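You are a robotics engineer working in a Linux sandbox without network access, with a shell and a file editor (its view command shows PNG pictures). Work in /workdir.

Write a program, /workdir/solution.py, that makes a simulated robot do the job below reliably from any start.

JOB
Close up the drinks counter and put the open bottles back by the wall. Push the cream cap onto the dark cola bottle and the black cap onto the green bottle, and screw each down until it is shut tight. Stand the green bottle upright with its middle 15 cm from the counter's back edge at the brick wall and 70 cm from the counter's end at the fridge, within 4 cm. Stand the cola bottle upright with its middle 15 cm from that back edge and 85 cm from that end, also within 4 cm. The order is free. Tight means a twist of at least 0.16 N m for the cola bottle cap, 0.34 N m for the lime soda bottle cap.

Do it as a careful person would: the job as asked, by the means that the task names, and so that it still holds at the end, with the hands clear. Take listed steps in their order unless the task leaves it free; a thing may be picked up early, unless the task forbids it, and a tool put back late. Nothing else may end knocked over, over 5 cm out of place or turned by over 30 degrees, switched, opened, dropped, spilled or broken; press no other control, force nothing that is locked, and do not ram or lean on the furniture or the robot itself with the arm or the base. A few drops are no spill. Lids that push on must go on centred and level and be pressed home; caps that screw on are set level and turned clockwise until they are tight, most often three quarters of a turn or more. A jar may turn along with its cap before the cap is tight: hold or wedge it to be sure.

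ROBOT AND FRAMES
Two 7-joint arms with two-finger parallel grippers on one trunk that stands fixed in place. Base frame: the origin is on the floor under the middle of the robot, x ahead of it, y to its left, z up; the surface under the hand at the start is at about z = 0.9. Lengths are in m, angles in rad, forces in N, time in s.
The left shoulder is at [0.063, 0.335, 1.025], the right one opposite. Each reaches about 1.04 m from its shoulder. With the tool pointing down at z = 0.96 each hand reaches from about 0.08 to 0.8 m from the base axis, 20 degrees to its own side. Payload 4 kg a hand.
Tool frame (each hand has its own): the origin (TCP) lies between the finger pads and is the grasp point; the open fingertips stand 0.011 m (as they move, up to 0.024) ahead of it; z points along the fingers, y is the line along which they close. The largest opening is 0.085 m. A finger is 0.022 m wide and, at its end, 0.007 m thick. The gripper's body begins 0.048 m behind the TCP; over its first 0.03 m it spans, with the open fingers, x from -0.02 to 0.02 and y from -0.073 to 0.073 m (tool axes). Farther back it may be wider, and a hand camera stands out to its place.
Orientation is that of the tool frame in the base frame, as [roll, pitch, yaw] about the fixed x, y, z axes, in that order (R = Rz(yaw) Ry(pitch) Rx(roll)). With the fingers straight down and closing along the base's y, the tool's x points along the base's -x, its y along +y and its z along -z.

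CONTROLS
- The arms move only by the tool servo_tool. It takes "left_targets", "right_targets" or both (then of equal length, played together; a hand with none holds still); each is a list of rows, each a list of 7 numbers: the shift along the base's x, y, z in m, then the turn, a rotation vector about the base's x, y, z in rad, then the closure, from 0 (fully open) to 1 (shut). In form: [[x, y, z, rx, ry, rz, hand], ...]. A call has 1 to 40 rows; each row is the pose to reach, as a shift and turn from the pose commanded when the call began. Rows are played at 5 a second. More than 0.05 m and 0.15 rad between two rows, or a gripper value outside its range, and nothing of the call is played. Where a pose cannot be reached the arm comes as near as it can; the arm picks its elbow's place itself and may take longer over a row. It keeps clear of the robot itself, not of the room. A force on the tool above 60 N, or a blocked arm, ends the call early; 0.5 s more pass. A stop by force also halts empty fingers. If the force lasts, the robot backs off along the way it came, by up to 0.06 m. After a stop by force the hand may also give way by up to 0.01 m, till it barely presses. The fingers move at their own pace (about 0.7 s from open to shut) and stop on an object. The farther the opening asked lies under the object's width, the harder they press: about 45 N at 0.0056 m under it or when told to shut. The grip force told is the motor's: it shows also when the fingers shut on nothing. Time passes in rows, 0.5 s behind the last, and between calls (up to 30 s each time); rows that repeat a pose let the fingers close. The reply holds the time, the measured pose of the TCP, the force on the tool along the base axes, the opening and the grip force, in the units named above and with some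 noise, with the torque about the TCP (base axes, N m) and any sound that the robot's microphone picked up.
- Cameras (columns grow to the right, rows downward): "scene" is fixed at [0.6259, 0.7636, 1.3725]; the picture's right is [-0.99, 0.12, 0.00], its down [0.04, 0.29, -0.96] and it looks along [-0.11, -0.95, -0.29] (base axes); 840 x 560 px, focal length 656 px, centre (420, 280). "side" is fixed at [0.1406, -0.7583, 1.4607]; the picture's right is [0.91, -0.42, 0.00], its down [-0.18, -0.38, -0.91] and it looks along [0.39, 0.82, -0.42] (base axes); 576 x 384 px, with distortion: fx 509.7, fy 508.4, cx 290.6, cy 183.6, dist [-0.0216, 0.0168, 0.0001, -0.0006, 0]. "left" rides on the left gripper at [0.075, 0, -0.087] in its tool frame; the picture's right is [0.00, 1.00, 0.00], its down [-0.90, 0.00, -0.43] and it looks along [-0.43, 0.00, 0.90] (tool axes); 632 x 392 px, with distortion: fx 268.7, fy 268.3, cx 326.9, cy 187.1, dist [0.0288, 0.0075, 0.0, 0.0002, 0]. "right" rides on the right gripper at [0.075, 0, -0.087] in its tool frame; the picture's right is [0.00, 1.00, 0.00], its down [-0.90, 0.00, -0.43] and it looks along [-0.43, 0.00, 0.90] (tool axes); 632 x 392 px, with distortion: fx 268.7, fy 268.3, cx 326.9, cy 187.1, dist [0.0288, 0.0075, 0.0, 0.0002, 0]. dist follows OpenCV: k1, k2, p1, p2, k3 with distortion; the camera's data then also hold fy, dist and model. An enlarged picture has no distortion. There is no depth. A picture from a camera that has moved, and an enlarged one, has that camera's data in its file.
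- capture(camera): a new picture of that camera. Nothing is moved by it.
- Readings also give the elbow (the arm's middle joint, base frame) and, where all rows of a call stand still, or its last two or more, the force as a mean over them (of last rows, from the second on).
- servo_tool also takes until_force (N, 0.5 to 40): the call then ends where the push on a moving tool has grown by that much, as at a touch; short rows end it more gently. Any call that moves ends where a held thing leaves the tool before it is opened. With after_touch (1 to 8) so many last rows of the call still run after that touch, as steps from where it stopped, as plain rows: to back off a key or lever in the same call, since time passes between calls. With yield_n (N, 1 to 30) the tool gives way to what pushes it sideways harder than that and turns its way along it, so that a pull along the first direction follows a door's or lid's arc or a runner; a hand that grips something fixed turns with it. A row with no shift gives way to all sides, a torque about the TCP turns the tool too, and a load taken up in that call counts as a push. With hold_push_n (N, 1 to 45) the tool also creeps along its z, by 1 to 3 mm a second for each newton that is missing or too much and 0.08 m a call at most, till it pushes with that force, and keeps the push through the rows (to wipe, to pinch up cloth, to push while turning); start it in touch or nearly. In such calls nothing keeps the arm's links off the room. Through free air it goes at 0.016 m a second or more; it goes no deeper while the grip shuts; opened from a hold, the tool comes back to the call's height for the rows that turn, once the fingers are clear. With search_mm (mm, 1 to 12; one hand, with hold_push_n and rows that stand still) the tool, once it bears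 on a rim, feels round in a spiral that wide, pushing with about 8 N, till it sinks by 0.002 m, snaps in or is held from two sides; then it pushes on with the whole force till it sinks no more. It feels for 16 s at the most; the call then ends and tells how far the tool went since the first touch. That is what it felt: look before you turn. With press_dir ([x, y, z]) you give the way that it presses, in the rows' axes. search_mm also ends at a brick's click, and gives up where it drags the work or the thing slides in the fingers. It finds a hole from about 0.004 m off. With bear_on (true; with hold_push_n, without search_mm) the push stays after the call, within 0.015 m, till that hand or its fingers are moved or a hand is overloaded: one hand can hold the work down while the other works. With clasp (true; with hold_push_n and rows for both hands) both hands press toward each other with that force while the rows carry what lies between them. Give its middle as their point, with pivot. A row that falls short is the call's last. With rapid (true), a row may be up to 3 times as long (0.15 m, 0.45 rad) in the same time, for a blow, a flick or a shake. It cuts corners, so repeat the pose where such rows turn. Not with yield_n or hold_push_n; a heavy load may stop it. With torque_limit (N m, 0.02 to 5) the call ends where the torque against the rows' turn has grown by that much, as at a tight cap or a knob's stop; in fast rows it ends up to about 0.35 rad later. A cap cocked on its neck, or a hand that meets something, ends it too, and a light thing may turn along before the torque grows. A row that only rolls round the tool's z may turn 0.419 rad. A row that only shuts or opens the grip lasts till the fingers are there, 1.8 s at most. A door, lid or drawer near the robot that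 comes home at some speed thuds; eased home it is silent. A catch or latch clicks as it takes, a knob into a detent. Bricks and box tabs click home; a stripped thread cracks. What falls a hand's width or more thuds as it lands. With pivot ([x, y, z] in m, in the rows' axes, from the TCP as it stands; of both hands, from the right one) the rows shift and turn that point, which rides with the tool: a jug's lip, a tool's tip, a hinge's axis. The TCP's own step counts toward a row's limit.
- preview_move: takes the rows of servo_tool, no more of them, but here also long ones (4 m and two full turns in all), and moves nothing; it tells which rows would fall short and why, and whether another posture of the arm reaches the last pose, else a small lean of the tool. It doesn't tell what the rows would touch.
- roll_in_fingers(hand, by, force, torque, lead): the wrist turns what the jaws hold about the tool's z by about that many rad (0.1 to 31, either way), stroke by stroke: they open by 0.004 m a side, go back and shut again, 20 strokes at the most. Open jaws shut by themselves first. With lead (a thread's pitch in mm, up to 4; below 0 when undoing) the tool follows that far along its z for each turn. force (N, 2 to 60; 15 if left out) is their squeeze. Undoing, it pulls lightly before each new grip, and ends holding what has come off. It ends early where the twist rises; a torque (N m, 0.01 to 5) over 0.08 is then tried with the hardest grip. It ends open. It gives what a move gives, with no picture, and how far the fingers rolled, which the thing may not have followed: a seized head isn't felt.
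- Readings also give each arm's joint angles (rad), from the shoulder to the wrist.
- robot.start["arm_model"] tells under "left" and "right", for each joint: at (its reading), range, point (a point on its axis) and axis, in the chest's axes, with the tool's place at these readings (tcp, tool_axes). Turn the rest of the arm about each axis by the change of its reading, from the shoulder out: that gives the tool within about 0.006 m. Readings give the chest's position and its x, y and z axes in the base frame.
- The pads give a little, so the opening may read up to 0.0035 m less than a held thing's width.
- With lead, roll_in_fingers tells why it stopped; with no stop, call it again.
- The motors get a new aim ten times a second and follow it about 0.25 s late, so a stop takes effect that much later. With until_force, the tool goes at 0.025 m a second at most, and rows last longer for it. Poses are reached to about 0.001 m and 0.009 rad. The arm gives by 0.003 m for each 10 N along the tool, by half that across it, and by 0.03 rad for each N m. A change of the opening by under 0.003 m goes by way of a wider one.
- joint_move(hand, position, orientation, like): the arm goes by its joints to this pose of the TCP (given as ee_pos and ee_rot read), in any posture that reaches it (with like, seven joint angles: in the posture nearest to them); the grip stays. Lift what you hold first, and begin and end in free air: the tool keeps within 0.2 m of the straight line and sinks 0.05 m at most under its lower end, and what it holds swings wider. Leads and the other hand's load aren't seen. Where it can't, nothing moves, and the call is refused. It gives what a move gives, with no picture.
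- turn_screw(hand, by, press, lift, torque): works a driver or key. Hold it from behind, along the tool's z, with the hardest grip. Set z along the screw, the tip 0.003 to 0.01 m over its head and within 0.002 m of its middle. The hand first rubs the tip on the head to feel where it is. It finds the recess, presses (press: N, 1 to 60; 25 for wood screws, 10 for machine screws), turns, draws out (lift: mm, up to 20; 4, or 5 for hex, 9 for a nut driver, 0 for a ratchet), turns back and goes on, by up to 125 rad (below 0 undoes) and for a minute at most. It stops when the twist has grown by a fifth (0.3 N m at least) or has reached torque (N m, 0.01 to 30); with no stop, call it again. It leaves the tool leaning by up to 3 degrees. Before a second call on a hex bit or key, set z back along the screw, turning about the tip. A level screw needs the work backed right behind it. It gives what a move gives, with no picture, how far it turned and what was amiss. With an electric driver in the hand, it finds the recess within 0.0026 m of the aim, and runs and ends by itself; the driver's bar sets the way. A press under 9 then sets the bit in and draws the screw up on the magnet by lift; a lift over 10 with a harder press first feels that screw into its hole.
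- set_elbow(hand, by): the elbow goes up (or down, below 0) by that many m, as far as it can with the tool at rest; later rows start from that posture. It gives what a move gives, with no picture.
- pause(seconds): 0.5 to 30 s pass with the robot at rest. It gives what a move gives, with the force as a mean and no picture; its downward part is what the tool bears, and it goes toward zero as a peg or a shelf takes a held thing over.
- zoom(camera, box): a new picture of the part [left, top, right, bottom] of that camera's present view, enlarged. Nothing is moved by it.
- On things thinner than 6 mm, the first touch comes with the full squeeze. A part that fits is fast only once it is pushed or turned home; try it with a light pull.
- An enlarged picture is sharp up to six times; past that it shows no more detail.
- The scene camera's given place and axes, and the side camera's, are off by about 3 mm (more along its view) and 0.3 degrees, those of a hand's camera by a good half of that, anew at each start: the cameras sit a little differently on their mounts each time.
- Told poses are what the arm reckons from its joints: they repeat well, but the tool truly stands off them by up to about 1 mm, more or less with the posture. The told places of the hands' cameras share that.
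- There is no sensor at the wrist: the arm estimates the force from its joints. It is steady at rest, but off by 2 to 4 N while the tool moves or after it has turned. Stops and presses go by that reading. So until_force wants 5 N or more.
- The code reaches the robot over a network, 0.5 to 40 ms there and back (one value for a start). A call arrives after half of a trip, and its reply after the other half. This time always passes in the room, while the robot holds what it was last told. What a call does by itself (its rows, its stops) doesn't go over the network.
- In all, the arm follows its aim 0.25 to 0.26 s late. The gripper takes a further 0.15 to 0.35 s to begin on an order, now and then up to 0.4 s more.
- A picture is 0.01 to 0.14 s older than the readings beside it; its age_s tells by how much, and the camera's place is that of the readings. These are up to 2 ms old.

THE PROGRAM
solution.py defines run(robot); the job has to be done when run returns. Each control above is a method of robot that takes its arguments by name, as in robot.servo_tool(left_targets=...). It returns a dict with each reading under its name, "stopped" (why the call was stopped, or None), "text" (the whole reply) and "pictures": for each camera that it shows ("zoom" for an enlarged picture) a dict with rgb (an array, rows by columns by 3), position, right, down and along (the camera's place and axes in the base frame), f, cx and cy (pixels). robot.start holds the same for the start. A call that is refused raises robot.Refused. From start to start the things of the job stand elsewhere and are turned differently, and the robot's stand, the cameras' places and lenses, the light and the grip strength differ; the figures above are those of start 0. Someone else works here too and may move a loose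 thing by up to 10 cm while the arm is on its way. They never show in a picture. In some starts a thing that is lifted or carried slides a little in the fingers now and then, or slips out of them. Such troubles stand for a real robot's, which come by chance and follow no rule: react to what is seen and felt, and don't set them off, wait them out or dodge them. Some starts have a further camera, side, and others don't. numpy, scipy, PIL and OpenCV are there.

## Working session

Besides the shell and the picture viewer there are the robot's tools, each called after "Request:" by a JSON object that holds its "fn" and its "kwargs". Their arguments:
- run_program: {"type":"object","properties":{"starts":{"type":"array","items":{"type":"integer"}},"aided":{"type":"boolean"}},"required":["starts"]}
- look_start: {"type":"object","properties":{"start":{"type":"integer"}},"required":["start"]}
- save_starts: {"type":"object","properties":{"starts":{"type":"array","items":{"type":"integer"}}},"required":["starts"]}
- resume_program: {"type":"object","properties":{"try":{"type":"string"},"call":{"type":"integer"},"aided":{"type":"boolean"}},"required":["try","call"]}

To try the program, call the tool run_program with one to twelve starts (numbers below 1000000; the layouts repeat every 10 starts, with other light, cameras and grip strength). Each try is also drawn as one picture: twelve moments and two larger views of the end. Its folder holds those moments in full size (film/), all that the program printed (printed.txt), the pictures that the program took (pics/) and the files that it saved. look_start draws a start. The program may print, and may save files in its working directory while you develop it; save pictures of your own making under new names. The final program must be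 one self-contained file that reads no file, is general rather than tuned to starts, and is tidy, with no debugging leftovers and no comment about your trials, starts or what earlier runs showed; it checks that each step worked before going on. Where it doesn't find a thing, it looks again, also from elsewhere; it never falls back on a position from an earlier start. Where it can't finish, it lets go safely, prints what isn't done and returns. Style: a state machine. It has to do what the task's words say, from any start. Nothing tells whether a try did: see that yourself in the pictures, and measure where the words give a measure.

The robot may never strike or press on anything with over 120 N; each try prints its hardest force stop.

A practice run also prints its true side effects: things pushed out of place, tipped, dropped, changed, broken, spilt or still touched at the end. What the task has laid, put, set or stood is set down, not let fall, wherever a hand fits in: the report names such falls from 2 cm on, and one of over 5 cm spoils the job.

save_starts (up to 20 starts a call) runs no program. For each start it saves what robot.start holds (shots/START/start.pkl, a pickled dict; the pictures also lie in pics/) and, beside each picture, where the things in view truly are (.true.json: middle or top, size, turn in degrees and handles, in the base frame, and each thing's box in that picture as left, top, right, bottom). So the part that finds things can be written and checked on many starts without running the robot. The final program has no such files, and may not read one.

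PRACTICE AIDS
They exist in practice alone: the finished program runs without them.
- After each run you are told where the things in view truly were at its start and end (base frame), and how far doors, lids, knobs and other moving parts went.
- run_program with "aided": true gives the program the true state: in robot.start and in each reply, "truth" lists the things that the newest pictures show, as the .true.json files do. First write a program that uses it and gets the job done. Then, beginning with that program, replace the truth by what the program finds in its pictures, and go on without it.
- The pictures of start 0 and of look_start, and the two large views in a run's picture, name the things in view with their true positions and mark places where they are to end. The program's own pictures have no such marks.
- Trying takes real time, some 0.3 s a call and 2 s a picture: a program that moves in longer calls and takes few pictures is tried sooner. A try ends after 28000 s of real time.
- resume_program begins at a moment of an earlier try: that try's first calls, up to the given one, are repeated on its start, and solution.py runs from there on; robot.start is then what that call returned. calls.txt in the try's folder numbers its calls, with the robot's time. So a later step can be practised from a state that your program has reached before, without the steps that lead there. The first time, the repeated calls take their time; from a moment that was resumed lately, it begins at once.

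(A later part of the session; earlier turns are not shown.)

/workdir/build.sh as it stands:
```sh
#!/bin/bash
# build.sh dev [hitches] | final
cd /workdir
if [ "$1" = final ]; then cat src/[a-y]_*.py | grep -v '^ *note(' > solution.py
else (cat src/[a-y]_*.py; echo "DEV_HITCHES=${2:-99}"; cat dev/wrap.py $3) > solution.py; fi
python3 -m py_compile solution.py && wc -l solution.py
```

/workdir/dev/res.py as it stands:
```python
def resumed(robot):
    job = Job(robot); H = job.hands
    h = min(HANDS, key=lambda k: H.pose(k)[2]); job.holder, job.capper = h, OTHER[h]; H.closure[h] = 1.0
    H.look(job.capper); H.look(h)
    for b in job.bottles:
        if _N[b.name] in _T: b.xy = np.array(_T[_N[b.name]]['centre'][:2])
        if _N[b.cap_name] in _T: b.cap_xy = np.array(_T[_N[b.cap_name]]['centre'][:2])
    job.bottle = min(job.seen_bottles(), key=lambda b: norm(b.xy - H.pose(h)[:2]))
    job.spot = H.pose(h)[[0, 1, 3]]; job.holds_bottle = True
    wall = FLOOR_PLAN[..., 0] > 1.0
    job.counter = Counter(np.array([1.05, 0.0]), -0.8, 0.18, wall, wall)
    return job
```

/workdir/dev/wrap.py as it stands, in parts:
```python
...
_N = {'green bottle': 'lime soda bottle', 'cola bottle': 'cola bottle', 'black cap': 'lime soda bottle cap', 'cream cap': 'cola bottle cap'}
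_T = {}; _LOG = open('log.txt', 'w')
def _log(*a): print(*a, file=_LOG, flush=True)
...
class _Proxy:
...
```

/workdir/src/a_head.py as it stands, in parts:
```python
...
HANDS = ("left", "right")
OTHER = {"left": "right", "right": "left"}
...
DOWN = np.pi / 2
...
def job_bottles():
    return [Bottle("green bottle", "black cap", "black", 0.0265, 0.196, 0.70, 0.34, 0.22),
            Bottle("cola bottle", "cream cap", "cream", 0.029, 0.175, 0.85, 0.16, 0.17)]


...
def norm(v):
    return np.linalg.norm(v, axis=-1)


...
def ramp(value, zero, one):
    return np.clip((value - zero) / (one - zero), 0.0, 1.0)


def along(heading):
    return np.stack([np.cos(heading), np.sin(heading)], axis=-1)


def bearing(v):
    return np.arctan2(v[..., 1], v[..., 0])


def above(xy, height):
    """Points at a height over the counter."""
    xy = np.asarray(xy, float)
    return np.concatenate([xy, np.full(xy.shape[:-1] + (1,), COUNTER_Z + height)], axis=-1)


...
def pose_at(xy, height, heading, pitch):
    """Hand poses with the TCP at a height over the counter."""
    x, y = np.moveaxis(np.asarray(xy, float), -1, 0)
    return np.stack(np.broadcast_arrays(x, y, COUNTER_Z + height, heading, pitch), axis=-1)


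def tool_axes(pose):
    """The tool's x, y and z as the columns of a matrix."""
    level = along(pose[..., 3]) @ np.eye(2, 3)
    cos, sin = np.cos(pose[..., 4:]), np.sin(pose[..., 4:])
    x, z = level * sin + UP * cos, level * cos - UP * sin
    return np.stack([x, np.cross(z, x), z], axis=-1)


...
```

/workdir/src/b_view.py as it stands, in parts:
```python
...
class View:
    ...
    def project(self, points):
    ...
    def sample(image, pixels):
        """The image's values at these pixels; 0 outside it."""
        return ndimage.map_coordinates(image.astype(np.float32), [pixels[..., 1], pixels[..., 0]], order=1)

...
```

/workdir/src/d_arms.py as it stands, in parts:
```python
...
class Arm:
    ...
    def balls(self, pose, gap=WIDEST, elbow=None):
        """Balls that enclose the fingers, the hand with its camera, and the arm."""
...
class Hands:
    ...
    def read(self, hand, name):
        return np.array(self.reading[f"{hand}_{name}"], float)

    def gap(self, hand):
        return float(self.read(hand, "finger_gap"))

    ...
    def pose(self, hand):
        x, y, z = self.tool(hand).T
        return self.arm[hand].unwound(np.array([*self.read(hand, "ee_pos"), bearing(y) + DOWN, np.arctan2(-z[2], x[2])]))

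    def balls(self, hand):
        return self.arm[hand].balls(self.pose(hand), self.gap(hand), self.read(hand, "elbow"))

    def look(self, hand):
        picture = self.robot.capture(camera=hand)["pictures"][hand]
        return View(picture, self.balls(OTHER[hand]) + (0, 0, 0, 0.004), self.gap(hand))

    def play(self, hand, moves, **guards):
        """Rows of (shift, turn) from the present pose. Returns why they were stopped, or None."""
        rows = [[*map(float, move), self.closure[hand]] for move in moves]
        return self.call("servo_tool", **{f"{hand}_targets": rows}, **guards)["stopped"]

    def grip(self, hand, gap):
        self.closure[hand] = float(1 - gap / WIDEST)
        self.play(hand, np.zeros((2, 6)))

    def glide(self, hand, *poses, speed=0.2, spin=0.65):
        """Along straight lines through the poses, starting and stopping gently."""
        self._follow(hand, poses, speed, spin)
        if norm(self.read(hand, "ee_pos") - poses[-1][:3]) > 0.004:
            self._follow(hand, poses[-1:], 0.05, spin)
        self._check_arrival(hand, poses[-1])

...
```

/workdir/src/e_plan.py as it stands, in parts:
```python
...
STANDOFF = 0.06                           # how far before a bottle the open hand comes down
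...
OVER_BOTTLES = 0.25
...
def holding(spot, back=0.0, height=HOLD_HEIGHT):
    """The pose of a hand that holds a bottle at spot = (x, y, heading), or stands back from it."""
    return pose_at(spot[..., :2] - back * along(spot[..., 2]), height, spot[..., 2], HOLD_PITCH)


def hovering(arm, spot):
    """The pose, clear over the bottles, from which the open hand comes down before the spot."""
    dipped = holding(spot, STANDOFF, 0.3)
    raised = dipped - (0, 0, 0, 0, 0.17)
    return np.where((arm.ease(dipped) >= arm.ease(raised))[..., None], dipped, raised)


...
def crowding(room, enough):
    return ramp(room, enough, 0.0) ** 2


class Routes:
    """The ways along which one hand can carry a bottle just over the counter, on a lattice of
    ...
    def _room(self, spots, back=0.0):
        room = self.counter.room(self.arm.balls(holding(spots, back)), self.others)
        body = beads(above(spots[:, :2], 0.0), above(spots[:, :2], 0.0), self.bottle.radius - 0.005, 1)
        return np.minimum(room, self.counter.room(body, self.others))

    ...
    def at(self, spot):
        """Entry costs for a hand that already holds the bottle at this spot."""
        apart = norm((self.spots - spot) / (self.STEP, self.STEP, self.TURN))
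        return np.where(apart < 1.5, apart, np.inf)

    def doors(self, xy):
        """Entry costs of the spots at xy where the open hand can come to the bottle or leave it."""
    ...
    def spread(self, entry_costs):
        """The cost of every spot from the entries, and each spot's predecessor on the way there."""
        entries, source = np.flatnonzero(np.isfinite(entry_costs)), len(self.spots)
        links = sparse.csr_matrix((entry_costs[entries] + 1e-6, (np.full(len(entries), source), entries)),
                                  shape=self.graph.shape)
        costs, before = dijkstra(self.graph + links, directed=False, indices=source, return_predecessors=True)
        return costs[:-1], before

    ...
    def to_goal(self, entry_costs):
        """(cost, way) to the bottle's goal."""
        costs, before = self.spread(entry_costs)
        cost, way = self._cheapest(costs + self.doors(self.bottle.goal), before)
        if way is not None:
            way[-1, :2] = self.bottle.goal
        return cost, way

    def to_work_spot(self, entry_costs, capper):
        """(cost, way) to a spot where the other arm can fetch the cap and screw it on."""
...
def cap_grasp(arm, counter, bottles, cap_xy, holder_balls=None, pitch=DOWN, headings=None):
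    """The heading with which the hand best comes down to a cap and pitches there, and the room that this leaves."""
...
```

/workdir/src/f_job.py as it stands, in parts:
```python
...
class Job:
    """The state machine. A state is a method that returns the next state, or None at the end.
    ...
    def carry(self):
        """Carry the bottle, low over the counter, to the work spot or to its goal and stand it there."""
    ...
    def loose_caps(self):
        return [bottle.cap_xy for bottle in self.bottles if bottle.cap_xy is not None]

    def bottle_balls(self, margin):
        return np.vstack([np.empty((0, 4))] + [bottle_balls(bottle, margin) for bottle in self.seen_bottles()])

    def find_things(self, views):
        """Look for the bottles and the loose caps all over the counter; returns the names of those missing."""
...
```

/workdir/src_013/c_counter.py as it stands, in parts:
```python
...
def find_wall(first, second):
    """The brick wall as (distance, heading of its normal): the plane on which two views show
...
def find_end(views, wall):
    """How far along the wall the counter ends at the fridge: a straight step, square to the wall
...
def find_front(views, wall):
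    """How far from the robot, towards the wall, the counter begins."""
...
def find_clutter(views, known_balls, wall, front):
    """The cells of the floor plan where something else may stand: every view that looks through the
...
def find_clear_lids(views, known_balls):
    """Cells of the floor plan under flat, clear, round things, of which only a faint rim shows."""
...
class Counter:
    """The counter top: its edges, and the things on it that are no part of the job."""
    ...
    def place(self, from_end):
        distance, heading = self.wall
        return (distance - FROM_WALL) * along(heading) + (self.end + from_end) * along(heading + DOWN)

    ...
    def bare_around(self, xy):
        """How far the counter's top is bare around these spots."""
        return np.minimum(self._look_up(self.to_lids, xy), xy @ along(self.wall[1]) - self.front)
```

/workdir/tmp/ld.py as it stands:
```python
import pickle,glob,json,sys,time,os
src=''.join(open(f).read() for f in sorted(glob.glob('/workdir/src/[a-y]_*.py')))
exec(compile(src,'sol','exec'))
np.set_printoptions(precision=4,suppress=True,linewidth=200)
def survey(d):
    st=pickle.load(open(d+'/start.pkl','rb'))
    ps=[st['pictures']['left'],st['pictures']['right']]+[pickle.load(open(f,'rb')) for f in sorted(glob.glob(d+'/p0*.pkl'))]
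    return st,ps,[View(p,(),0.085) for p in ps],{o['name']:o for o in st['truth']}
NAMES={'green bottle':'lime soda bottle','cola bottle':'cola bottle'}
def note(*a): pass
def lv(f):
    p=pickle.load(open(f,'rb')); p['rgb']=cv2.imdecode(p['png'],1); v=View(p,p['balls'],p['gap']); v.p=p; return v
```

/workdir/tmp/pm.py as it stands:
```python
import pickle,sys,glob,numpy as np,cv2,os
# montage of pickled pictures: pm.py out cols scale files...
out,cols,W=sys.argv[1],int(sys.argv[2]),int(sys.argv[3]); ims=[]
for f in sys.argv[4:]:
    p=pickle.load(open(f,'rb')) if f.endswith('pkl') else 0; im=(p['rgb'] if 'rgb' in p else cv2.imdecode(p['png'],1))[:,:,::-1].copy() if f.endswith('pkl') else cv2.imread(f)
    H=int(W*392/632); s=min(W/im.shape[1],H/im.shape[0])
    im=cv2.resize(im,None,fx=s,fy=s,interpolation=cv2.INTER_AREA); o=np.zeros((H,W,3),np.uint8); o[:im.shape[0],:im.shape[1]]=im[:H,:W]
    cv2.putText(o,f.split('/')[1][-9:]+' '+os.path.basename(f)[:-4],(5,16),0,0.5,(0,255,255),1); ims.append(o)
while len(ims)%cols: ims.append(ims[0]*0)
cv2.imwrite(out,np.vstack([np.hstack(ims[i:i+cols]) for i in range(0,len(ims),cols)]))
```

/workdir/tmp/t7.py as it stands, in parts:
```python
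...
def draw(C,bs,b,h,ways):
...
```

```bash
cd /workdir; cat tmp/t7.py; cat src/c_counter.py | sed -n '120,170p'; ls runs/031_start20/*survey* | head -24 | tr '\n' ' '; ls shots | head -30 | tr '\n' ' '
```

```text
exec(open('tmp/ld.py').read())
M=pickle.load(open('tmp/maps.pkl','rb'))
L={0:((.54,.111),(.599,-.095),(.41,-.27),'5'),1:((.525,.186),(.496,.085),(.41,-.099),'1'),2:((.285,-.159),(.402,-.277),(.328,-.26),'2'),3:((.491,.109),(.673,.061),(.46,-.094),'3'),4:((.366,.096),(.667,.078),(.41,-.16),'4'),5:((.545,-.027),(.397,-.304),(.329,-.21),'5'),6:((.641,.153),(.408,-.005),(.41,-.164),'6'),7:((.394,-.026),(.425,-.207),(.362,-.21),'1'),8:((.635,.024),(.516,-.025),(.348,-.26),'2'),9:((.518,.062),(.635,.037),(.41,-.195),'6')}
st=pickle.load(open('shots/0/start.pkl','rb')); A={h:Arm(h,st) for h in HANDS}
def world(k):
    co,gr,bk,m=L[k]; c,cl,lid,front=M[str(k)]
    lid=lid&(norm(FLOOR_PLAN-bk)>0.08)
    C=Counter(np.array([c[0]+0.44,0]),c[1]-0.957,front,cl,lid); bs=job_bottles()
    bs[0].xy,bs[1].xy,bs[0].cap_xy,bs[1].cap_xy=np.array(gr),np.array(co),np.array(bk),np.array(bk)+(0,0.36)
    for b in bs: b.goal=C.place(b.from_end)
    return C,bs
def px(p): return (int((0.75-p[1])*300),int((1.1-p[0])*300))
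def draw(C,bs,b,h,ways):
    g=mesh(1.1-np.arange(330)/300,0.75-np.arange(450)/300); im=np.full((330,450,3),255,np.uint8)
    im[C.bare_around(g)<0]=220; im[C._look_up(C.to_clutter,g)<0]=120
    for o,col in zip(bs,((0,180,0),(0,0,120))):
        cv2.circle(im,px(o.xy),9,col,-1); cv2.drawMarker(im,px(o.goal),col,0,8)
        if o.cap_xy is not None: cv2.circle(im,px(o.cap_xy),5,col,-1)
    for w,col in zip(ways,((255,0,0),(0,128,255))):
        cv2.polylines(im,[np.int32([px(p) for p in w])],0,col,2)
    for s,col in [(ways[0][0],(200,200,0))]+[(w[-1],c) for w,c in zip(ways,((255,0,0),(0,128,255)))]:
        for q in A[h].balls(holding(s))[:17]: cv2.circle(im,px(q),int(q[3]*300),col,1)
        cv2.line(im,px(A[h].shoulder),px(A[h].wrist(holding(s))),col,1)
    return im
def ik(a,q,pose):
    for _ in range(30):
        p,R,P,Ax=a._forward(q); e=np.r_[pose[:3]-p,Rotation.from_matrix(tool_axes(pose)@R.T).as_rotvec()]
        if norm(e)<2e-4: break
        J=np.vstack([np.cross(Ax,p-P).T,Ax.T]); q=np.clip(q+J.T@np.linalg.solve(J@J.T+4e-4*np.eye(6),e),*a.limits)
    return q,norm(e)
def jl(a,q0,q1):
    lo=9;pts=[]
    for q in np.linspace(q0,q1,20):
        p,R,P,_=a._forward(q); pts+=[p+R@v for v in ([0,.055,.01],[0,-.055,.01],[.11,0,-.1],[0,.075,-.07],[0,-.075,-.07])]+[P[5]-.05*UP]
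    pts=np.array(pts); hi=pts[pts[:,2]>1.42]
    return f'zmin {pts[:,2].min():.2f} xhi {hi[:,0].max(initial=0):.2f} y {np.abs(pts[:,1]).max():.2f}'
def sim(h,ways):
    a=A[h]; w=np.vstack(ways); P=[hovering(a,w[0]),holding(w[0],STANDOFF),*holding(w),holding(w[-1],STANDOFF),hovering(a,w[-1])]
    q0=q=a.posture(P[0]); dev=0; mar=9; err=0
    D=[]
    for u,v in zip(P[:-1],P[1:]):
        D.append(int(100*norm(a._forward(q)[2][3]-a.elbow(u))))
        for p in np.linspace(u,v,int(norm(v-u)/0.02)+2)[1:]:
            q,e=ik(a,q,p); err=max(err,e); dev=max(dev,norm(a._forward(q)[2][3]-a.elbow(p))); mar=min(mar,(q-a.limits[0]).min(),(a.limits[1]-q).min())
    pk=a.posture(mirrored(h,READY))
    print('    dev %.3f margin %.2f err %.4f'%(dev,mar,err),jl(a,pk,q0),'|',jl(a,q,pk),D[:3],D[3::3])
if __name__=='__main__':
  ims=[]
  for k in range(10):
    C,bs=world(k)
    for step in range(2):
        t=time.time(); opts=[]
        for b in bs:
            if b.tight: continue
            for h in HANDS:
                R=Routes(A[h],C,bs,b,[o.cap_xy for o in bs if o.cap_xy is not None]); r=R.to_work_spot(R.doors(b.xy),A[OTHER[h]])
                if r[1] is not None: opts.append((r[0],b,h,r[1]))
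        print(k,[(o[1].name[:4],o[2],float(round(o[0],2))) for o in opts],round(time.time()-t,1))
        if not opts: break
        c,b,h,w=min(opts,key=lambda o:o[0]); old=[replace(o) for o in bs]
        b.xy=w[-1,:2]; b.cap_xy=None; b.tight=True
        R=Routes(A[h],C,bs,b,[o.cap_xy for o in bs if o.cap_xy is not None]); r=R.to_goal(R.at(w[-1]))
        0 and sim(h,[w]+([r[1]] if r else []))
        im=draw(C,old,b,h,[w]+([r[1]] if r else [])); cv2.putText(im,f'{k} {b.name[:5]} {h} {c:.1f}',(5,15),0,.5,(0,0,0)); ims.append(im); b.xy=b.goal
  while len(ims)%4: ims.append(ims[0]*0)
  cv2.imwrite('tmp/a.png',np.vstack([np.hstack(ims[i:i+4]) for i in range(0,len(ims),4)]))
            total += shown * np.log(ridge / np.median(ridge[shown]))
            count += shown
    lines = np.clip(total / np.maximum(count, 1), -0.3, 0.8)
    covered = np.zeros(FLOOR_PLAN.shape[:2], bool)
    reach = norm(mesh(*[np.arange(-36, 37) * step] * 2))
    for radius in np.arange(0.04, 0.071, step):
        rim, inner, outer = (np.abs(reach - radius - offset) < step for offset in (0.0, -0.014, 0.014))
        rim, inner, outer = (cv2.filter2D(lines, -1, band / band.sum()) for band in (rim, inner, outer))
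        for centre in spots[rim - np.maximum(inner, outer) > 0.38]:
            if norm(known_balls[:, :2] - centre).min(initial=1.0) > radius + 0.01:
                covered |= norm(FLOOR_PLAN - centre) < radius + 0.005
    return covered


class Counter:
    """The counter top: its edges, and the things on it that are no part of the job."""

    def __init__(self, wall, end, front, clutter, lids):
        self.wall, self.end, self.front = wall, end, front
        self.to_clutter = self._distances(clutter)
        self.to_lids = self._distances(clutter | lids)

    @staticmethod
    def _distances(cells):
        return CELL * (ndimage.distance_transform_edt(~cells) - ndimage.distance_transform_edt(cells))

    @staticmethod
    def _look_up(distances, xy):
        index = np.moveaxis((xy - FLOOR_PLAN[0, 0]) / CELL, -1, 0)
        return ndimage.map_coordinates(distances, index, order=1, mode="nearest")

    def place(self, from_end):
        distance, heading = self.wall
        return (distance - FROM_WALL) * along(heading) + (self.end + from_end) * along(heading + DOWN)

    def room(self, balls, bottles):
        """How far each set of balls stays from the clutter and from these bottles."""
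        xy, height, radius = balls[..., :2], balls[..., 2] - COUNTER_Z, balls[..., 3]
        room = np.maximum(self._look_up(self.to_clutter, xy), height - CLUTTER_HEIGHT)
        for bottle in bottles:
            room = np.minimum(room, np.maximum(norm(xy - bottle.xy) - bottle.radius, height - bottle.top))
        return (room - radius).min(axis=-1)

    def bare_around(self, xy):
        """How far the counter's top is bare around these spots."""
        return np.minimum(self._look_up(self.to_lids, xy), xy @ along(self.wall[1]) - self.front)

runs/031_start20/v001_survey.pkl runs/031_start20/v002_survey.pkl runs/031_start20/v003_survey.pkl runs/031_start20/v004_survey.pkl runs/031_start20/v005_survey.pkl runs/031_start20/v006_survey.pkl runs/031_start20/v007_survey.pkl runs/031_start20/v025_survey.pkl runs/031_start20/v026_survey.pkl runs/031_start20/v027_survey.pkl runs/031_start20/v028_survey.pkl runs/031_start20/v029_survey.pkl runs/031_start20/v030_survey.pkl runs/031_start20/v037_survey.pkl runs/031_start20/v038_survey.pkl runs/031_start20/v039_survey.pkl runs/031_start20/v040_survey.pkl runs/031_start20/v041_survey.pkl runs/031_start20/v042_survey.pkl runs/031_start20/v044_survey.pkl runs/031_start20/v045_survey.pkl runs/031_start20/v046_survey.pkl runs/031_start20/v047_survey.pkl runs/031_start20/v048_survey.pkl 0 1 10 11 12 13 14 15 16 17 18 19 2 3 4 5 6 7 8 9 
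```

```bash
cd /workdir; cat > tmp/rp.py <<'E'
# replay planner: rp.py DIR first_view [green_done]
exec(open('tmp/t7.py').read().split("if __name__")[0])
def job_from(d, first, tight=()):
    job=Job.__new__(Job); job.bottles=job_bottles()
    v=[lv(glob.glob(f'{d}/v{k:03d}_*')[0]) for k in range(1,8)]
    job.wall=find_wall(v[2],v[5]); job.end=find_end([v[2],v[4],v[5],v[6]],job.wall)
    views=[lv(glob.glob(f'{d}/v{k:03d}_*')[0]) for k in range(first,first+6)]
    for k in tight: job.bottles[k].tight=True
    print(job.find_things(views))
    known=np.vstack([job.bottle_balls(0.012)]+[np.append(above(xy,0.007),0.03) for xy in job.loose_caps()])
    front=find_front(views,job.wall)
    job.counter=Counter(job.wall,job.end,front,find_clutter(views,known,job.wall,front),find_clear_lids(views,known))
    for b in job.bottles: b.goal=job.counter.place(b.from_end)
    return job
E
cat > tmp/t20.py <<'E'
exec(open('tmp/rp.py').read())
job=job_from('runs/031_start20',25,(0,)); C,bs=job.counter,job.bottles; b=bs[1]; print(C.front)
ims=[]
for h in HANDS:
    R=Routes(A[h],C,bs,b,job.loose_caps()); c,w=R.to_work_spot(R.doors(b.xy),A[OTHER[h]]); print(h,c,None if w is None else (w[0],w[-1]))
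    if w is None: continue
    R2=Routes(A[h],C,bs,b,[]); r=R2.to_goal(R2.at(w[-1])); print(r[0])
    ims.append(draw(C,bs,b,h,[w]+([r[1]] if r[1] is not None else [])))
    costs,_=R.spread(R.doors(b.xy)); on=R.spread(R.doors(b.goal))[0]; xy=R.spots[:,:2]; capper=A[OTHER[h]]
    ease=capper.ease(pose_at(xy,OVER_BOTTLES+0.01,bearing(xy-capper.shoulder[:2]),DOWN))
    space=np.min([C.bare_around(xy)-0.035,R._room(R.spots,STANDOFF)-0.005]+[norm(xy-o.xy)-0.1 for o in R.others],axis=0)
    own=A[h].ease(np.array([holding(R.spots,STANDOFF),hovering(A[h],R.spots)])).min(axis=0)
    hold=A[h].balls(holding(R.spots),2*b.radius); off=norm(hold[...,:2]-b.cap_xy).min(axis=1)-0.1; cr=(xy[:,1]-b.cap_xy[1])*np.sign(capper.shoulder[1])
    T=np.column_stack([costs,np.minimum(on,4),crowding(space,.05),.5*crowding(ease,1.),.3*crowding(own,.5),crowding(off,.06),1.5*ramp(cr,0,.3)]); tot=T.sum(1); tot[(ease<=0)|(space<=0)|(own<=0)|(off<0)]=np.inf
    for lo in np.arange(0.2,0.6,0.05):
        m=np.where((xy[:,0]>lo)&(xy[:,0]<=lo+.05),tot,np.inf); i=m.argmin(); print(round(lo,2),R.spots[i],T[i].round(2),m[i].round(2), cap_grasp(capper,C,R.others+[replace(b,xy=xy[i])],b.cap_xy,hold[i])[1].round(3))
cv2.imwrite('tmp/a.png',np.hstack(ims))
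E
python3 tmp/t20.py
```

```text
[]
0.2
left 3.600751308370824 (array([0.5416, 0.1079, 0.15  ]), array([ 0.5016, -0.1121, -0.    ]))
0.4703032646196311
0.2 [ 0.2416  0.0879 -1.95  ] [0.46 0.85 0.8  0.   0.24 0.6  0.  ] 2.95 0.017
0.25 [ 0.2616  0.1079 -1.8   ] [0.4  0.82 0.25 0.01 0.16 0.66 0.  ] 2.31 0.015
0.3 [ 0.3416 -0.2521 -1.05  ] [0.44 0.72 0.   0.   0.   0.   1.5 ] 2.66 0.02
0.35 [ 0.3816 -0.1921 -0.75  ] [0.39 0.63 0.   0.   0.1  0.   1.4 ] 2.52 0.02
0.4 [ 0.4416 -0.1521 -0.6   ] [0.33 0.55 0.   0.   0.   0.   1.2 ] 2.08 0.02
0.45 [ 0.4816 -0.1121 -0.15  ] [0.27 0.48 0.   0.   0.04 0.07 1.  ] 1.86 0.02
0.5 [ 0.5016 -0.1121 -0.    ] [0.26 0.47 0.   0.03 0.03 0.01 1.  ] 1.8 0.02
0.55 [ 0.5616 -0.1321 -0.15  ] [0.27 0.41 0.   0.45 0.   0.   1.1 ] 2.23 -0.007
right 1.6333623124963073 (array([0.5416, 0.1079, 1.35  ]), array([0.5616, 0.1879, 1.95  ]))
0.5239624475750679
0.2 [0.2416 0.0079 1.95  ] [0.44 0.84 0.76 0.   0.   0.01 0.  ] 2.04 0.05
0.25 [0.2616 0.0079 1.95  ] [0.39 0.79 0.32 0.   0.   0.13 0.  ] 1.63 0.063
0.3 [0.3016 0.2679 1.05  ] [0.31 0.76 0.   0.   0.04 0.09 0.9 ] 2.09 0.049
0.35 [0.3616 0.3079 0.9   ] [0.28 0.71 0.   0.   0.   0.05 1.1 ] 2.14 0.052
0.4 [0.4416 0.3279 0.75  ] [0.28 0.63 0.   0.   0.   0.01 1.2 ] 2.12 0.044
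0.45 [0.4816 0.3079 0.6   ] [0.24 0.58 0.   0.   0.   0.09 1.1 ] 2.0 0.031
0.5 [0.5416 0.2079 1.95  ] [0.14 0.55 0.   0.05 0.   0.49 0.6 ] 1.82 0.034
0.55 [0.5616 0.1879 1.95  ] [0.13 0.52 0.   0.23 0.01 0.24 0.5 ] 1.63 0.049
```

View /workdir/tmp/a.png

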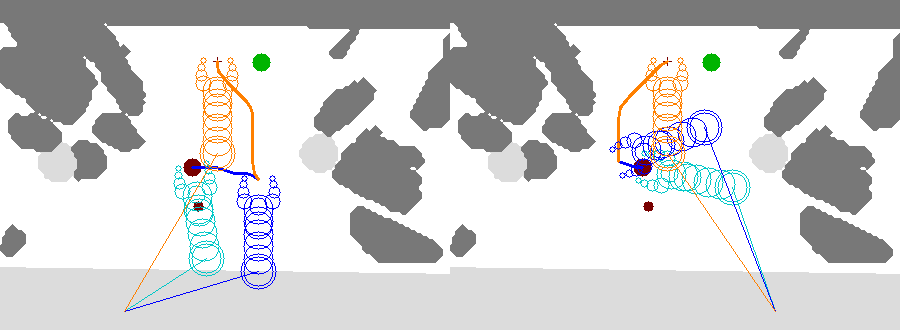

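```bash
cd /workdir; cat > dev/lean2.py <<'E'
def run(robot):
    robot = _Proxy(robot); job = resumed(robot); H = job.hands; h = job.holder; b = job.bottle
    def go(*poses):
        try: H.glide(h, *poses, speed=0.05)
        except Hitch: H.glide(h, poses[-1], speed=0.05)
    def press(shift, k):
        H.grip(h, H.gap(h) - 0.0042)
        P = float(k * H.read(h, 'grasp_force')); _log('   # P', round(P, 1), 'shift', shift)
        H.play(h, np.outer(shift * ramp(np.arange(15), 3, 14), (*along(H.pose(h)[3]), 0, 0, 0, 0)), hold_push_n=P, press_dir=[0, 0, -1])
        H.look(h)
    for k in (0.8, 1.1):
        _log('==== k', k)
        H.grip(h, 0.07); H.look(h); job.spot[:2] = b.xy = np.array(_T[_N[b.name]]['centre'][:2])
        go(holding(job.spot, 0.004 if k < 1 else -0.003, 0.09)); H.grip(h, 0.0); H.look(h)
        for s in (0.02, 0.02, -0.02, -0.02, -0.03, 0.03): press(s, k)
E
./build.sh dev 6 "dev/res.py dev/lean2.py"; grep -n "carry/look$" runs/031_start2[1258]/log.txt | head -20
```

```text
1532 solution.py
runs/031_start21/log.txt:62:32 t=None carry/look
runs/031_start21/log.txt:138:73 t=None carry/look
runs/031_start21/log.txt:246:126 t=None carry/look
runs/031_start21/log.txt:321:167 t=None carry/look
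runs/031_start21/log.txt:446:227 t=None carry/look
runs/031_start22/log.txt:62:32 t=None carry/look
runs/031_start22/log.txt:166:87 t=None carry/look
runs/031_start22/log.txt:244:130 t=None carry/look
runs/031_start22/log.txt:360:184 t=None carry/look
runs/031_start25/log.txt:62:33 t=None carry/look
runs/031_start25/log.txt:179:87 t=None carry/look
runs/031_start25/log.txt:260:129 t=None carry/look
runs/031_start25/log.txt:378:188 t=None carry/look
runs/031_start28/log.txt:62:32 t=None carry/look
runs/031_start28/log.txt:166:84 t=None carry/look
runs/031_start28/log.txt:244:125 t=None carry/look
runs/031_start28/log.txt:368:180 t=None carry/look
```

Request:
{"fn": "resume_program", "kwargs": {"try": "031_start26", "call": 32, "aided": true}}

```text
start 26: the program ran to its end; ended at 148 s after 49 calls; force stops 0; side effects: lime soda bottle is still touched; picture: runs/032_start26/film.png
truly, at the start (base frame, m): cola bottle middle [0.641, 0.153, 0.987], turned -71.0 degrees; lime soda bottle middle [0.408, -0.005, 0.998], turned -56.0 degrees; counter top [0.61, 0.237, 0.9], turned -90.0 degrees; lime soda bottle cap middle [0.41, -0.164, 0.907], turned -90.0 degrees; cola bottle cap middle [0.41, 0.196, 0.907], turned -90.0 degrees; stirrer tub lid middle [0.579, -0.211, 0.904], turned -90.0 degrees; straw dispenser lid middle [0.503, -0.438, 0.914], turned -117.0 degrees
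truly, at the end (base frame, m): cola bottle middle [0.641, 0.153, 0.987], turned -71.0 degrees; lime soda bottle middle [0.408, 0.006, 0.999], turned -40.0 degrees; counter top [0.61, 0.237, 0.9], turned -90.0 degrees; lime soda bottle cap middle [0.41, -0.164, 0.907], turned -90.0 degrees; cola bottle cap middle [0.41, 0.196, 0.907], turned -90.0 degrees; top wide unit drawer middle [0.561, -0.055, 0.776], slid to 0.0 (shut 0.0, open 0.685); stirrer tub lid middle [0.579, -0.211, 0.904], turned -90.0 degrees; second wide unit drawer middle [0.561, -0.055, 0.632], slid to 0.0 (shut 0.0, open 0.685); coffee stirrer middle [0.71, -0.305, 0.96], turned 160.0 degrees; coffee stirrer middle [0.715, -0.292, 0.958], turned 126.0 degrees; coffee stirrer middle [0.714, -0.303, 0.959], turned 136.0 degrees; coffee stirrer middle [0.718, -0.283, 0.958], turned 105.0 degrees; coffee stirrer middle [0.717, -0.303, 0.959], turned 142.0 degrees; straw dispenser lid middle [0.503, -0.438, 0.914], turned -117.0 degrees; coffee stirrer middle [0.722, -0.289, 0.957], turned 133.0 degrees; coffee stirrer middle [0.72, -0.299, 0.957], turned 144.0 degrees
truly, parts that move: front dispenser knob turns from 0 (shut) to 165 (open) degrees: 0 at the start, 0 to 0 on the way, 0 at the end; top wide unit drawer slides from 0 (shut) to 685 (open) mm: 0 at the start, 0 to 0 on the way, 0 at the end; second wide unit drawer slides from 0 (shut) to 685 (open) mm: 0 at the start, 0 to 0 on the way, 0 at the end
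```

```bash
cd /workdir; cat > tmp/l2.sh <<'E'
grep -E "T $2 bottle \[|====|# P|# lean|\||press [LR]|stand_bottle [LR]|STOP|PRINT" $1/log.txt | sed 's/ M\[[^]]*\]//; s/ el .*//; s/T .* bottle//; s/^ *//; s/ yaw \S*//; s/^[0-9]* t=\S* //' | cut -c1-110 | uniq | tr '\n' ';' | sed 's/====/\n/g; s/# P/\n P/g; s/# lean/\n lean/g'; echo
E
bash tmp/l2.sh runs/032_start26 "lime soda"
```

```text
[0.408, -0.005, 0.998] tilt 0;
 k 0.8;
 P 19.7 shift 0.02;press L [0.4085, -0.0212, 0.9869] F[-0.5, 1.4, 19.7] gap 0.0525 24.3N;[0.408, -0.026, 1.0] tilt 12;[0.408, -0.027, 1.0] tilt 12;
 P 19.3 shift 0.02;press L [0.4096, -0.043, 0.9818] F[-0.4, -4.1, 17.1] gap 0.0525 24.5N;[0.409, -0.05, 0.996] tilt 26;
 P 19.1 shift -0.02;press L [0.4084, -0.0233, 0.9797] F[-1.9, -1.2, 18.9] gap 0.0525 23.9N;[0.408, -0.029, 1.0] tilt 14;
 P 18.6 shift -0.02;press L [0.4074, -0.0032, 0.975] F[0.9, -2.0, 18.0] gap 0.0525 24.0N;[0.407, -0.005, 0.998] tilt 0;
 P 18.9 shift -0.03;press L [0.405, 0.0271, 0.9707] F[-0.7, -2.7, 13.7] gap 0.0525 24.5N;[0.404, 0.036, 0.997] tilt 23;
 P 19.0 shift 0.03;press L [0.4078, -0.0, 0.9638] F[-0.7, 3.1, 15.7] gap 0.052 23.3N;[0.408, -0.004, 0.998] tilt 0;
 k 1.1;
 P 27.4 shift 0.02;press L [0.4075, -0.0291, 0.9674] F[-3.6, 0.5, 16.5] gap 0.0504 19.1N;[0.407, -0.024, 1.0] tilt 11;
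 P 25.6 shift 0.02;press L [0.4105, -0.045, 0.9528] F[-3.6, 7.8, 22.9] gap 0.0512 25.5N;[0.411, -0.048, 0.997] tilt 25;
 P 28.1 shift -0.02;press L [0.4086, -0.034, 0.9415] F[0.2, -9.4, 28.8] gap 0.0499 18.7N;[0.408, -0.032, 1.0] tilt 15;[0.408, -0.03, 1.0] tilt 14;
 P 26.3 shift -0.02;press L [0.4075, -0.0164, 0.9392] F[3.1, -14.0, 26.3] gap 0.0499 23.6N;[0.406, -0.005, 0.999] tilt 4;[0.406, -0.004, 0.999] tilt 4;
 P 25.7 shift -0.03;press L [0.4041, 0.013, 0.9392] F[0.9, -16.7, 26.4] gap 0.0499 23.3N;[0.403, 0.025, 0.999] tilt 3;
 P 25.4 shift 0.03;press L [0.4096, -0.0061, 0.9372] F[-0.2, -0.7, 21.9] gap 0.0499 23.1N;[0.408, 0.006, 0.999] tilt 3;[0.408, 0.006, 0.999] tilt 4;
```

Request:
{"fn": "resume_program", "kwargs": {"try": "031_start21", "call": 126, "aided": true}}

```text
start 21: the program crashed; ended at 313 s after 32 calls; force stops 0; side effects: cola bottle tipped; picture: runs/033_start21/film.png
truly, at the start (base frame, m): cola bottle middle [0.525, 0.186, 0.987], turned -92.0 degrees; lime soda bottle middle [0.496, 0.085, 0.998], turned 103.0 degrees; counter top [0.61, 0.137, 0.9], turned -90.0 degrees; cola bottle cap middle [0.41, 0.261, 0.907], turned -90.0 degrees; lime soda bottle cap middle [0.41, -0.099, 0.907], turned -90.0 degrees; paper cup middle [0.55, 0.48, 0.956], turned -90.0 degrees; mug middle [0.65, 0.35, 0.947], turned -110.0 degrees; tall glass middle [0.52, 0.61, 0.975], turned -90.0 degrees; stirrer tub lid middle [0.579, -0.311, 0.904], turned -90.0 degrees
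truly, at the end (base frame, m): cola bottle middle [0.542, 0.11, 0.928], turned -72.0 degrees; lime soda bottle middle [0.576, 0.006, 0.998], turned 104.0 degrees; counter top [0.61, 0.137, 0.9], turned -90.0 degrees; cola bottle cap middle [0.621, 0.135, 0.928], turned -73.0 degrees; lime soda bottle cap middle [0.41, -0.099, 0.907], turned -90.0 degrees; mug middle [0.65, 0.35, 0.947], turned -110.0 degrees; coffee jar middle [0.8, 0.335, 0.981], turned -90.0 degrees; coffee jar lid middle [0.8, 0.335, 1.053], turned -90.0 degrees; paper cup middle [0.55, 0.48, 0.956], turned -90.0 degrees; stirrer tub lid middle [0.579, -0.311, 0.904], turned -90.0 degrees
truly, parts that move: kettle switch turns from 0 (shut) to 14 (open) degrees: 0 at the start, 0 to 0 on the way, 0 at the end
Traceback (most recent call last):
  File "solution.py", line 1532, in run
    for s in (0.02, 0.02, -0.02, -0.02, -0.03, 0.03): press(s, k)
                                                      ~~~~~^^^^^^
  File "solution.py", line 1524, in press
    H.grip(h, H.gap(h) - 0.0042)
    ~~~~~~^^^^^^^^^^^^^^^^^^^^^^
  File "solution.py", line 728, in grip
    self.play(hand, np.zeros((2, 6)))
    ~~~~~~~~~^^^^^^^^^^^^^^^^^^^^^^^^
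  File "solution.py", line 724, in play
    return self.call("servo_tool", **{f"{hand}_targets": rows}, **guards)["stopped"]
           ~~~~~~~~~^^^^^^^^^^^^^^^^^^^^^^^^^^^^^^^^^^^^^^^^^^^^^^^^^^^^^
  File "solution.py", line 698, in call
    raise Hitch(f"{control} was refused: {refusal}") from None
<run_path>.Hitch: servo_tool was refused: 1.0494117647058823 is not a number from 0 to 1
```

```bash
cd /workdir; bash tmp/l2.sh runs/033_start21 "cola"; python3 tmp/pm.py tmp/m1.png 4 474 runs/033_start21/v00[4-9]* runs/033_start21/v01[0-4]* runs/032_start26/v00[4569]* runs/032_start26/v014*
```

```text
[0.465, 0.086, 0.987] tilt 0;
 k 0.8;
 P 20.6 shift 0.02;press R [0.4811, 0.0923, 0.9829] F[-1.4, -5.1, 17.2] gap 0.0568 24.7N;[0.482, 0.093, 0.99] tilt 12;[0.483, 0.093, 0.99] tilt 12;
 P 19.7 shift 0.02;press R [0.5019, 0.1002, 0.9717] F[2.1, -3.3, 16.3] gap 0.0561 21.4N;[0.504, 0.102, 0.988] tilt 27;
 P 17.0 shift -0.02;press R [0.4828, 0.0917, 0.9649] F[2.4, -3.0, 14.6] gap 0.0551 17.7N;[0.483, 0.092, 0.99] tilt 12;
 P 19.8 shift -0.02;press R [0.4677, 0.0858, 0.9595] F[8.7, 3.2, 19.8] gap 0.0551 24.6N;[0.464, 0.084, 0.988] tilt 0;
 P 19.4 shift -0.03;press R [0.4387, 0.0731, 0.9543] F[7.0, 1.1, 15.3] gap 0.0551 24.5N;[0.437, 0.072, 0.988] tilt 0;
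 P 19.1 shift 0.03;press R [0.4642, 0.0847, 0.9464] F[2.8, -2.3, 14.0] gap 0.0551 23.4N;[0.473, 0.088, 0.988] tilt 25;
 k 1.1;| heard: thud;[0.542, 0.107, 0.929] tilt 90;[0.541, 0.11, 0.928] tilt 90;[0.542, 0.11, 0.928] tilt 90;
```

View /workdir/tmp/m1.png

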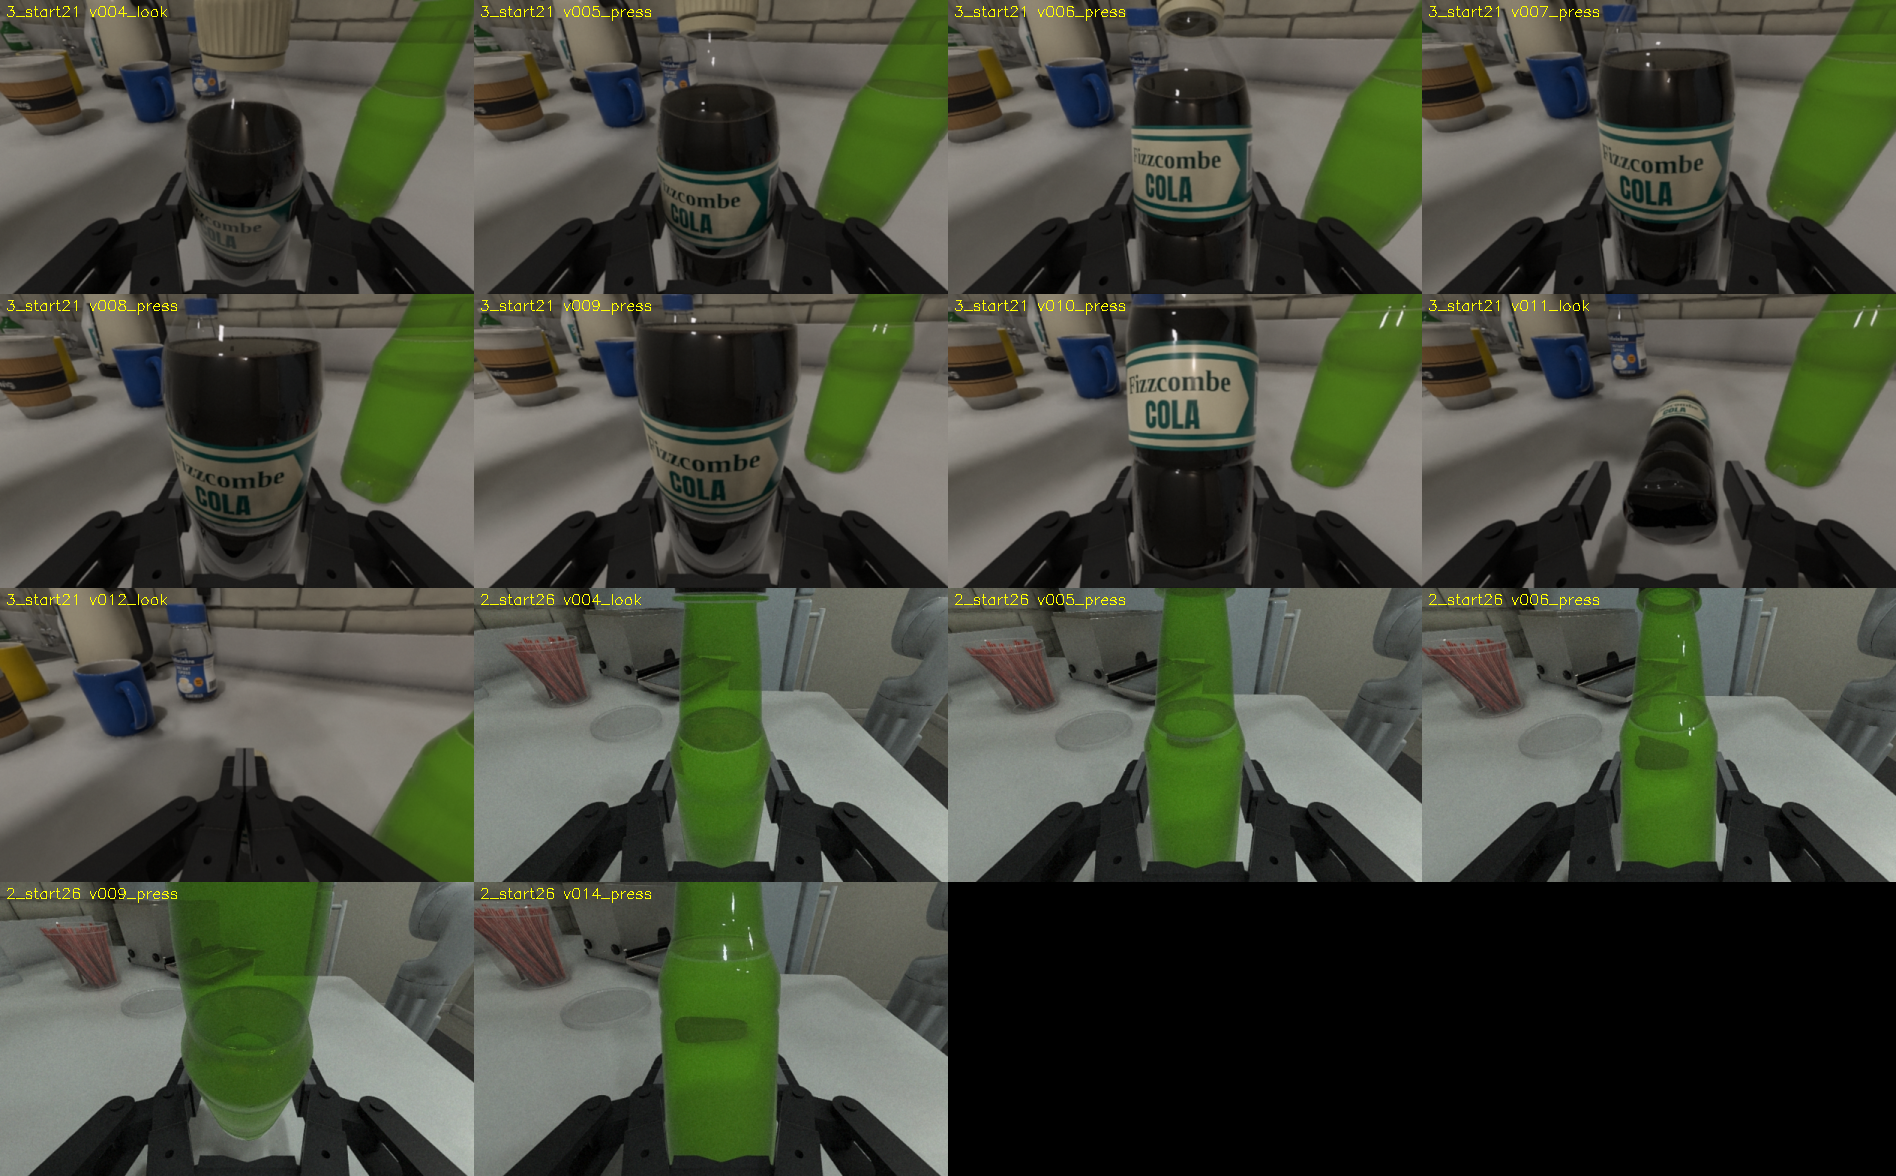

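```bash
cd /workdir; cat > tmp/pr.py <<'E'
exec(open('tmp/ld.py').read())
def held(f):
    v=lv(f); g=v.p['gap']
    if not 0.047<g<0.06: return None
    R=v.axes; y=R[0]; z=-0.43*R[1]+0.9*R[2]; z/=norm(z); x=np.cross(y,z); tcp=v.position-0.075*x+0.087*z
    if abs(z[2])>0.7: return None
    for b in job_bottles():
        o=v.p['truth'].get(NAMES[b.name])
        if o and norm(np.array(o['centre'][:2])-tcp[:2])<0.03:
            return v,b,o,np.array([*tcp,bearing(y)+DOWN,np.arctan2(-z[2],x[2])])
if __name__=='__main__':
    out={}
    for f in sorted(glob.glob('runs/031_start2[1-9]/*carry.pkl')):
        r=held(f)
        if not r or r[2]['tilt']>0: continue
        v,b,o,pose=r; hs=np.arange(0.06,0.175,0.005); rs=np.arange(0.01,0.034,0.0002); c=np.array(o['centre'][:2]); D=norm(c-v.position[:2])
        cue=v.cues['green'] if b.cap_cue=='black' else -np.log(v.cues['light']+0.05)
        row=[]
        for h in hs:
            e=[]
            for s in (-1,1):
                px=[v.project(above(c,h)+s*np.outer((rs+m)*D/np.sqrt(D*D-rs*rs),tool_axes(pose)[:,1])) for m in (-0.0006,0.0006)]
                ok=(v.sample(v.past_fingers,px[1])>0.99)
                d=np.abs(v.sample(cue,px[0])-v.sample(cue,px[1]))*ok; e.append(rs[d.argmax()] if d.max()>0.2 else np.nan)
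            row.append(np.mean(e))
        out.setdefault(b.name,[]).append(row)
    for k,a in out.items(): print(k,len(a)); print(hs); print((1000*np.nanmedian(a,0)).round(1)); print((1000*np.nanstd(a,0)).round(1))
E
python3 tmp/pr.py 2>/dev/null
```

```text
green bottle 20
[0.06  0.065 0.07  0.075 0.08  0.085 0.09  0.095 0.1   0.105 0.11  0.115 0.12  0.125 0.13  0.135 0.14  0.145 0.15  0.155 0.16  0.165 0.17 ]
[ nan  nan  nan  nan  nan  nan  nan 25.8 25.5 25.5 24.9 23.2 21.6 19.6 18.8 18.3 17.7 17.2 16.7 16.1  nan  nan  nan]
[nan nan nan nan nan nan nan 0.  0.5 0.4 0.4 0.5 0.5 0.5 0.4 0.3 0.3 0.3 0.3 0.3 nan nan nan]
cola bottle 20
[0.06  0.065 0.07  0.075 0.08  0.085 0.09  0.095 0.1   0.105 0.11  0.115 0.12  0.125 0.13  0.135 0.14  0.145 0.15  0.155 0.16  0.165 0.17 ]
[16.  16.3 14.1 14.6 15.7 13.7 12.9 13.7 22.5 22.5 27.4 26.5 26.8 25.6 25.2 22.6 16.9 21.9 24.1 24.9  nan  nan  nan]
[2.6 2.6 2.3 1.6 1.9 1.4 1.5 6.5 5.3 3.7 3.4 4.6 2.7 2.8 3.1 2.8 4.1 3.4 5.7 3.3 nan nan nan]
```

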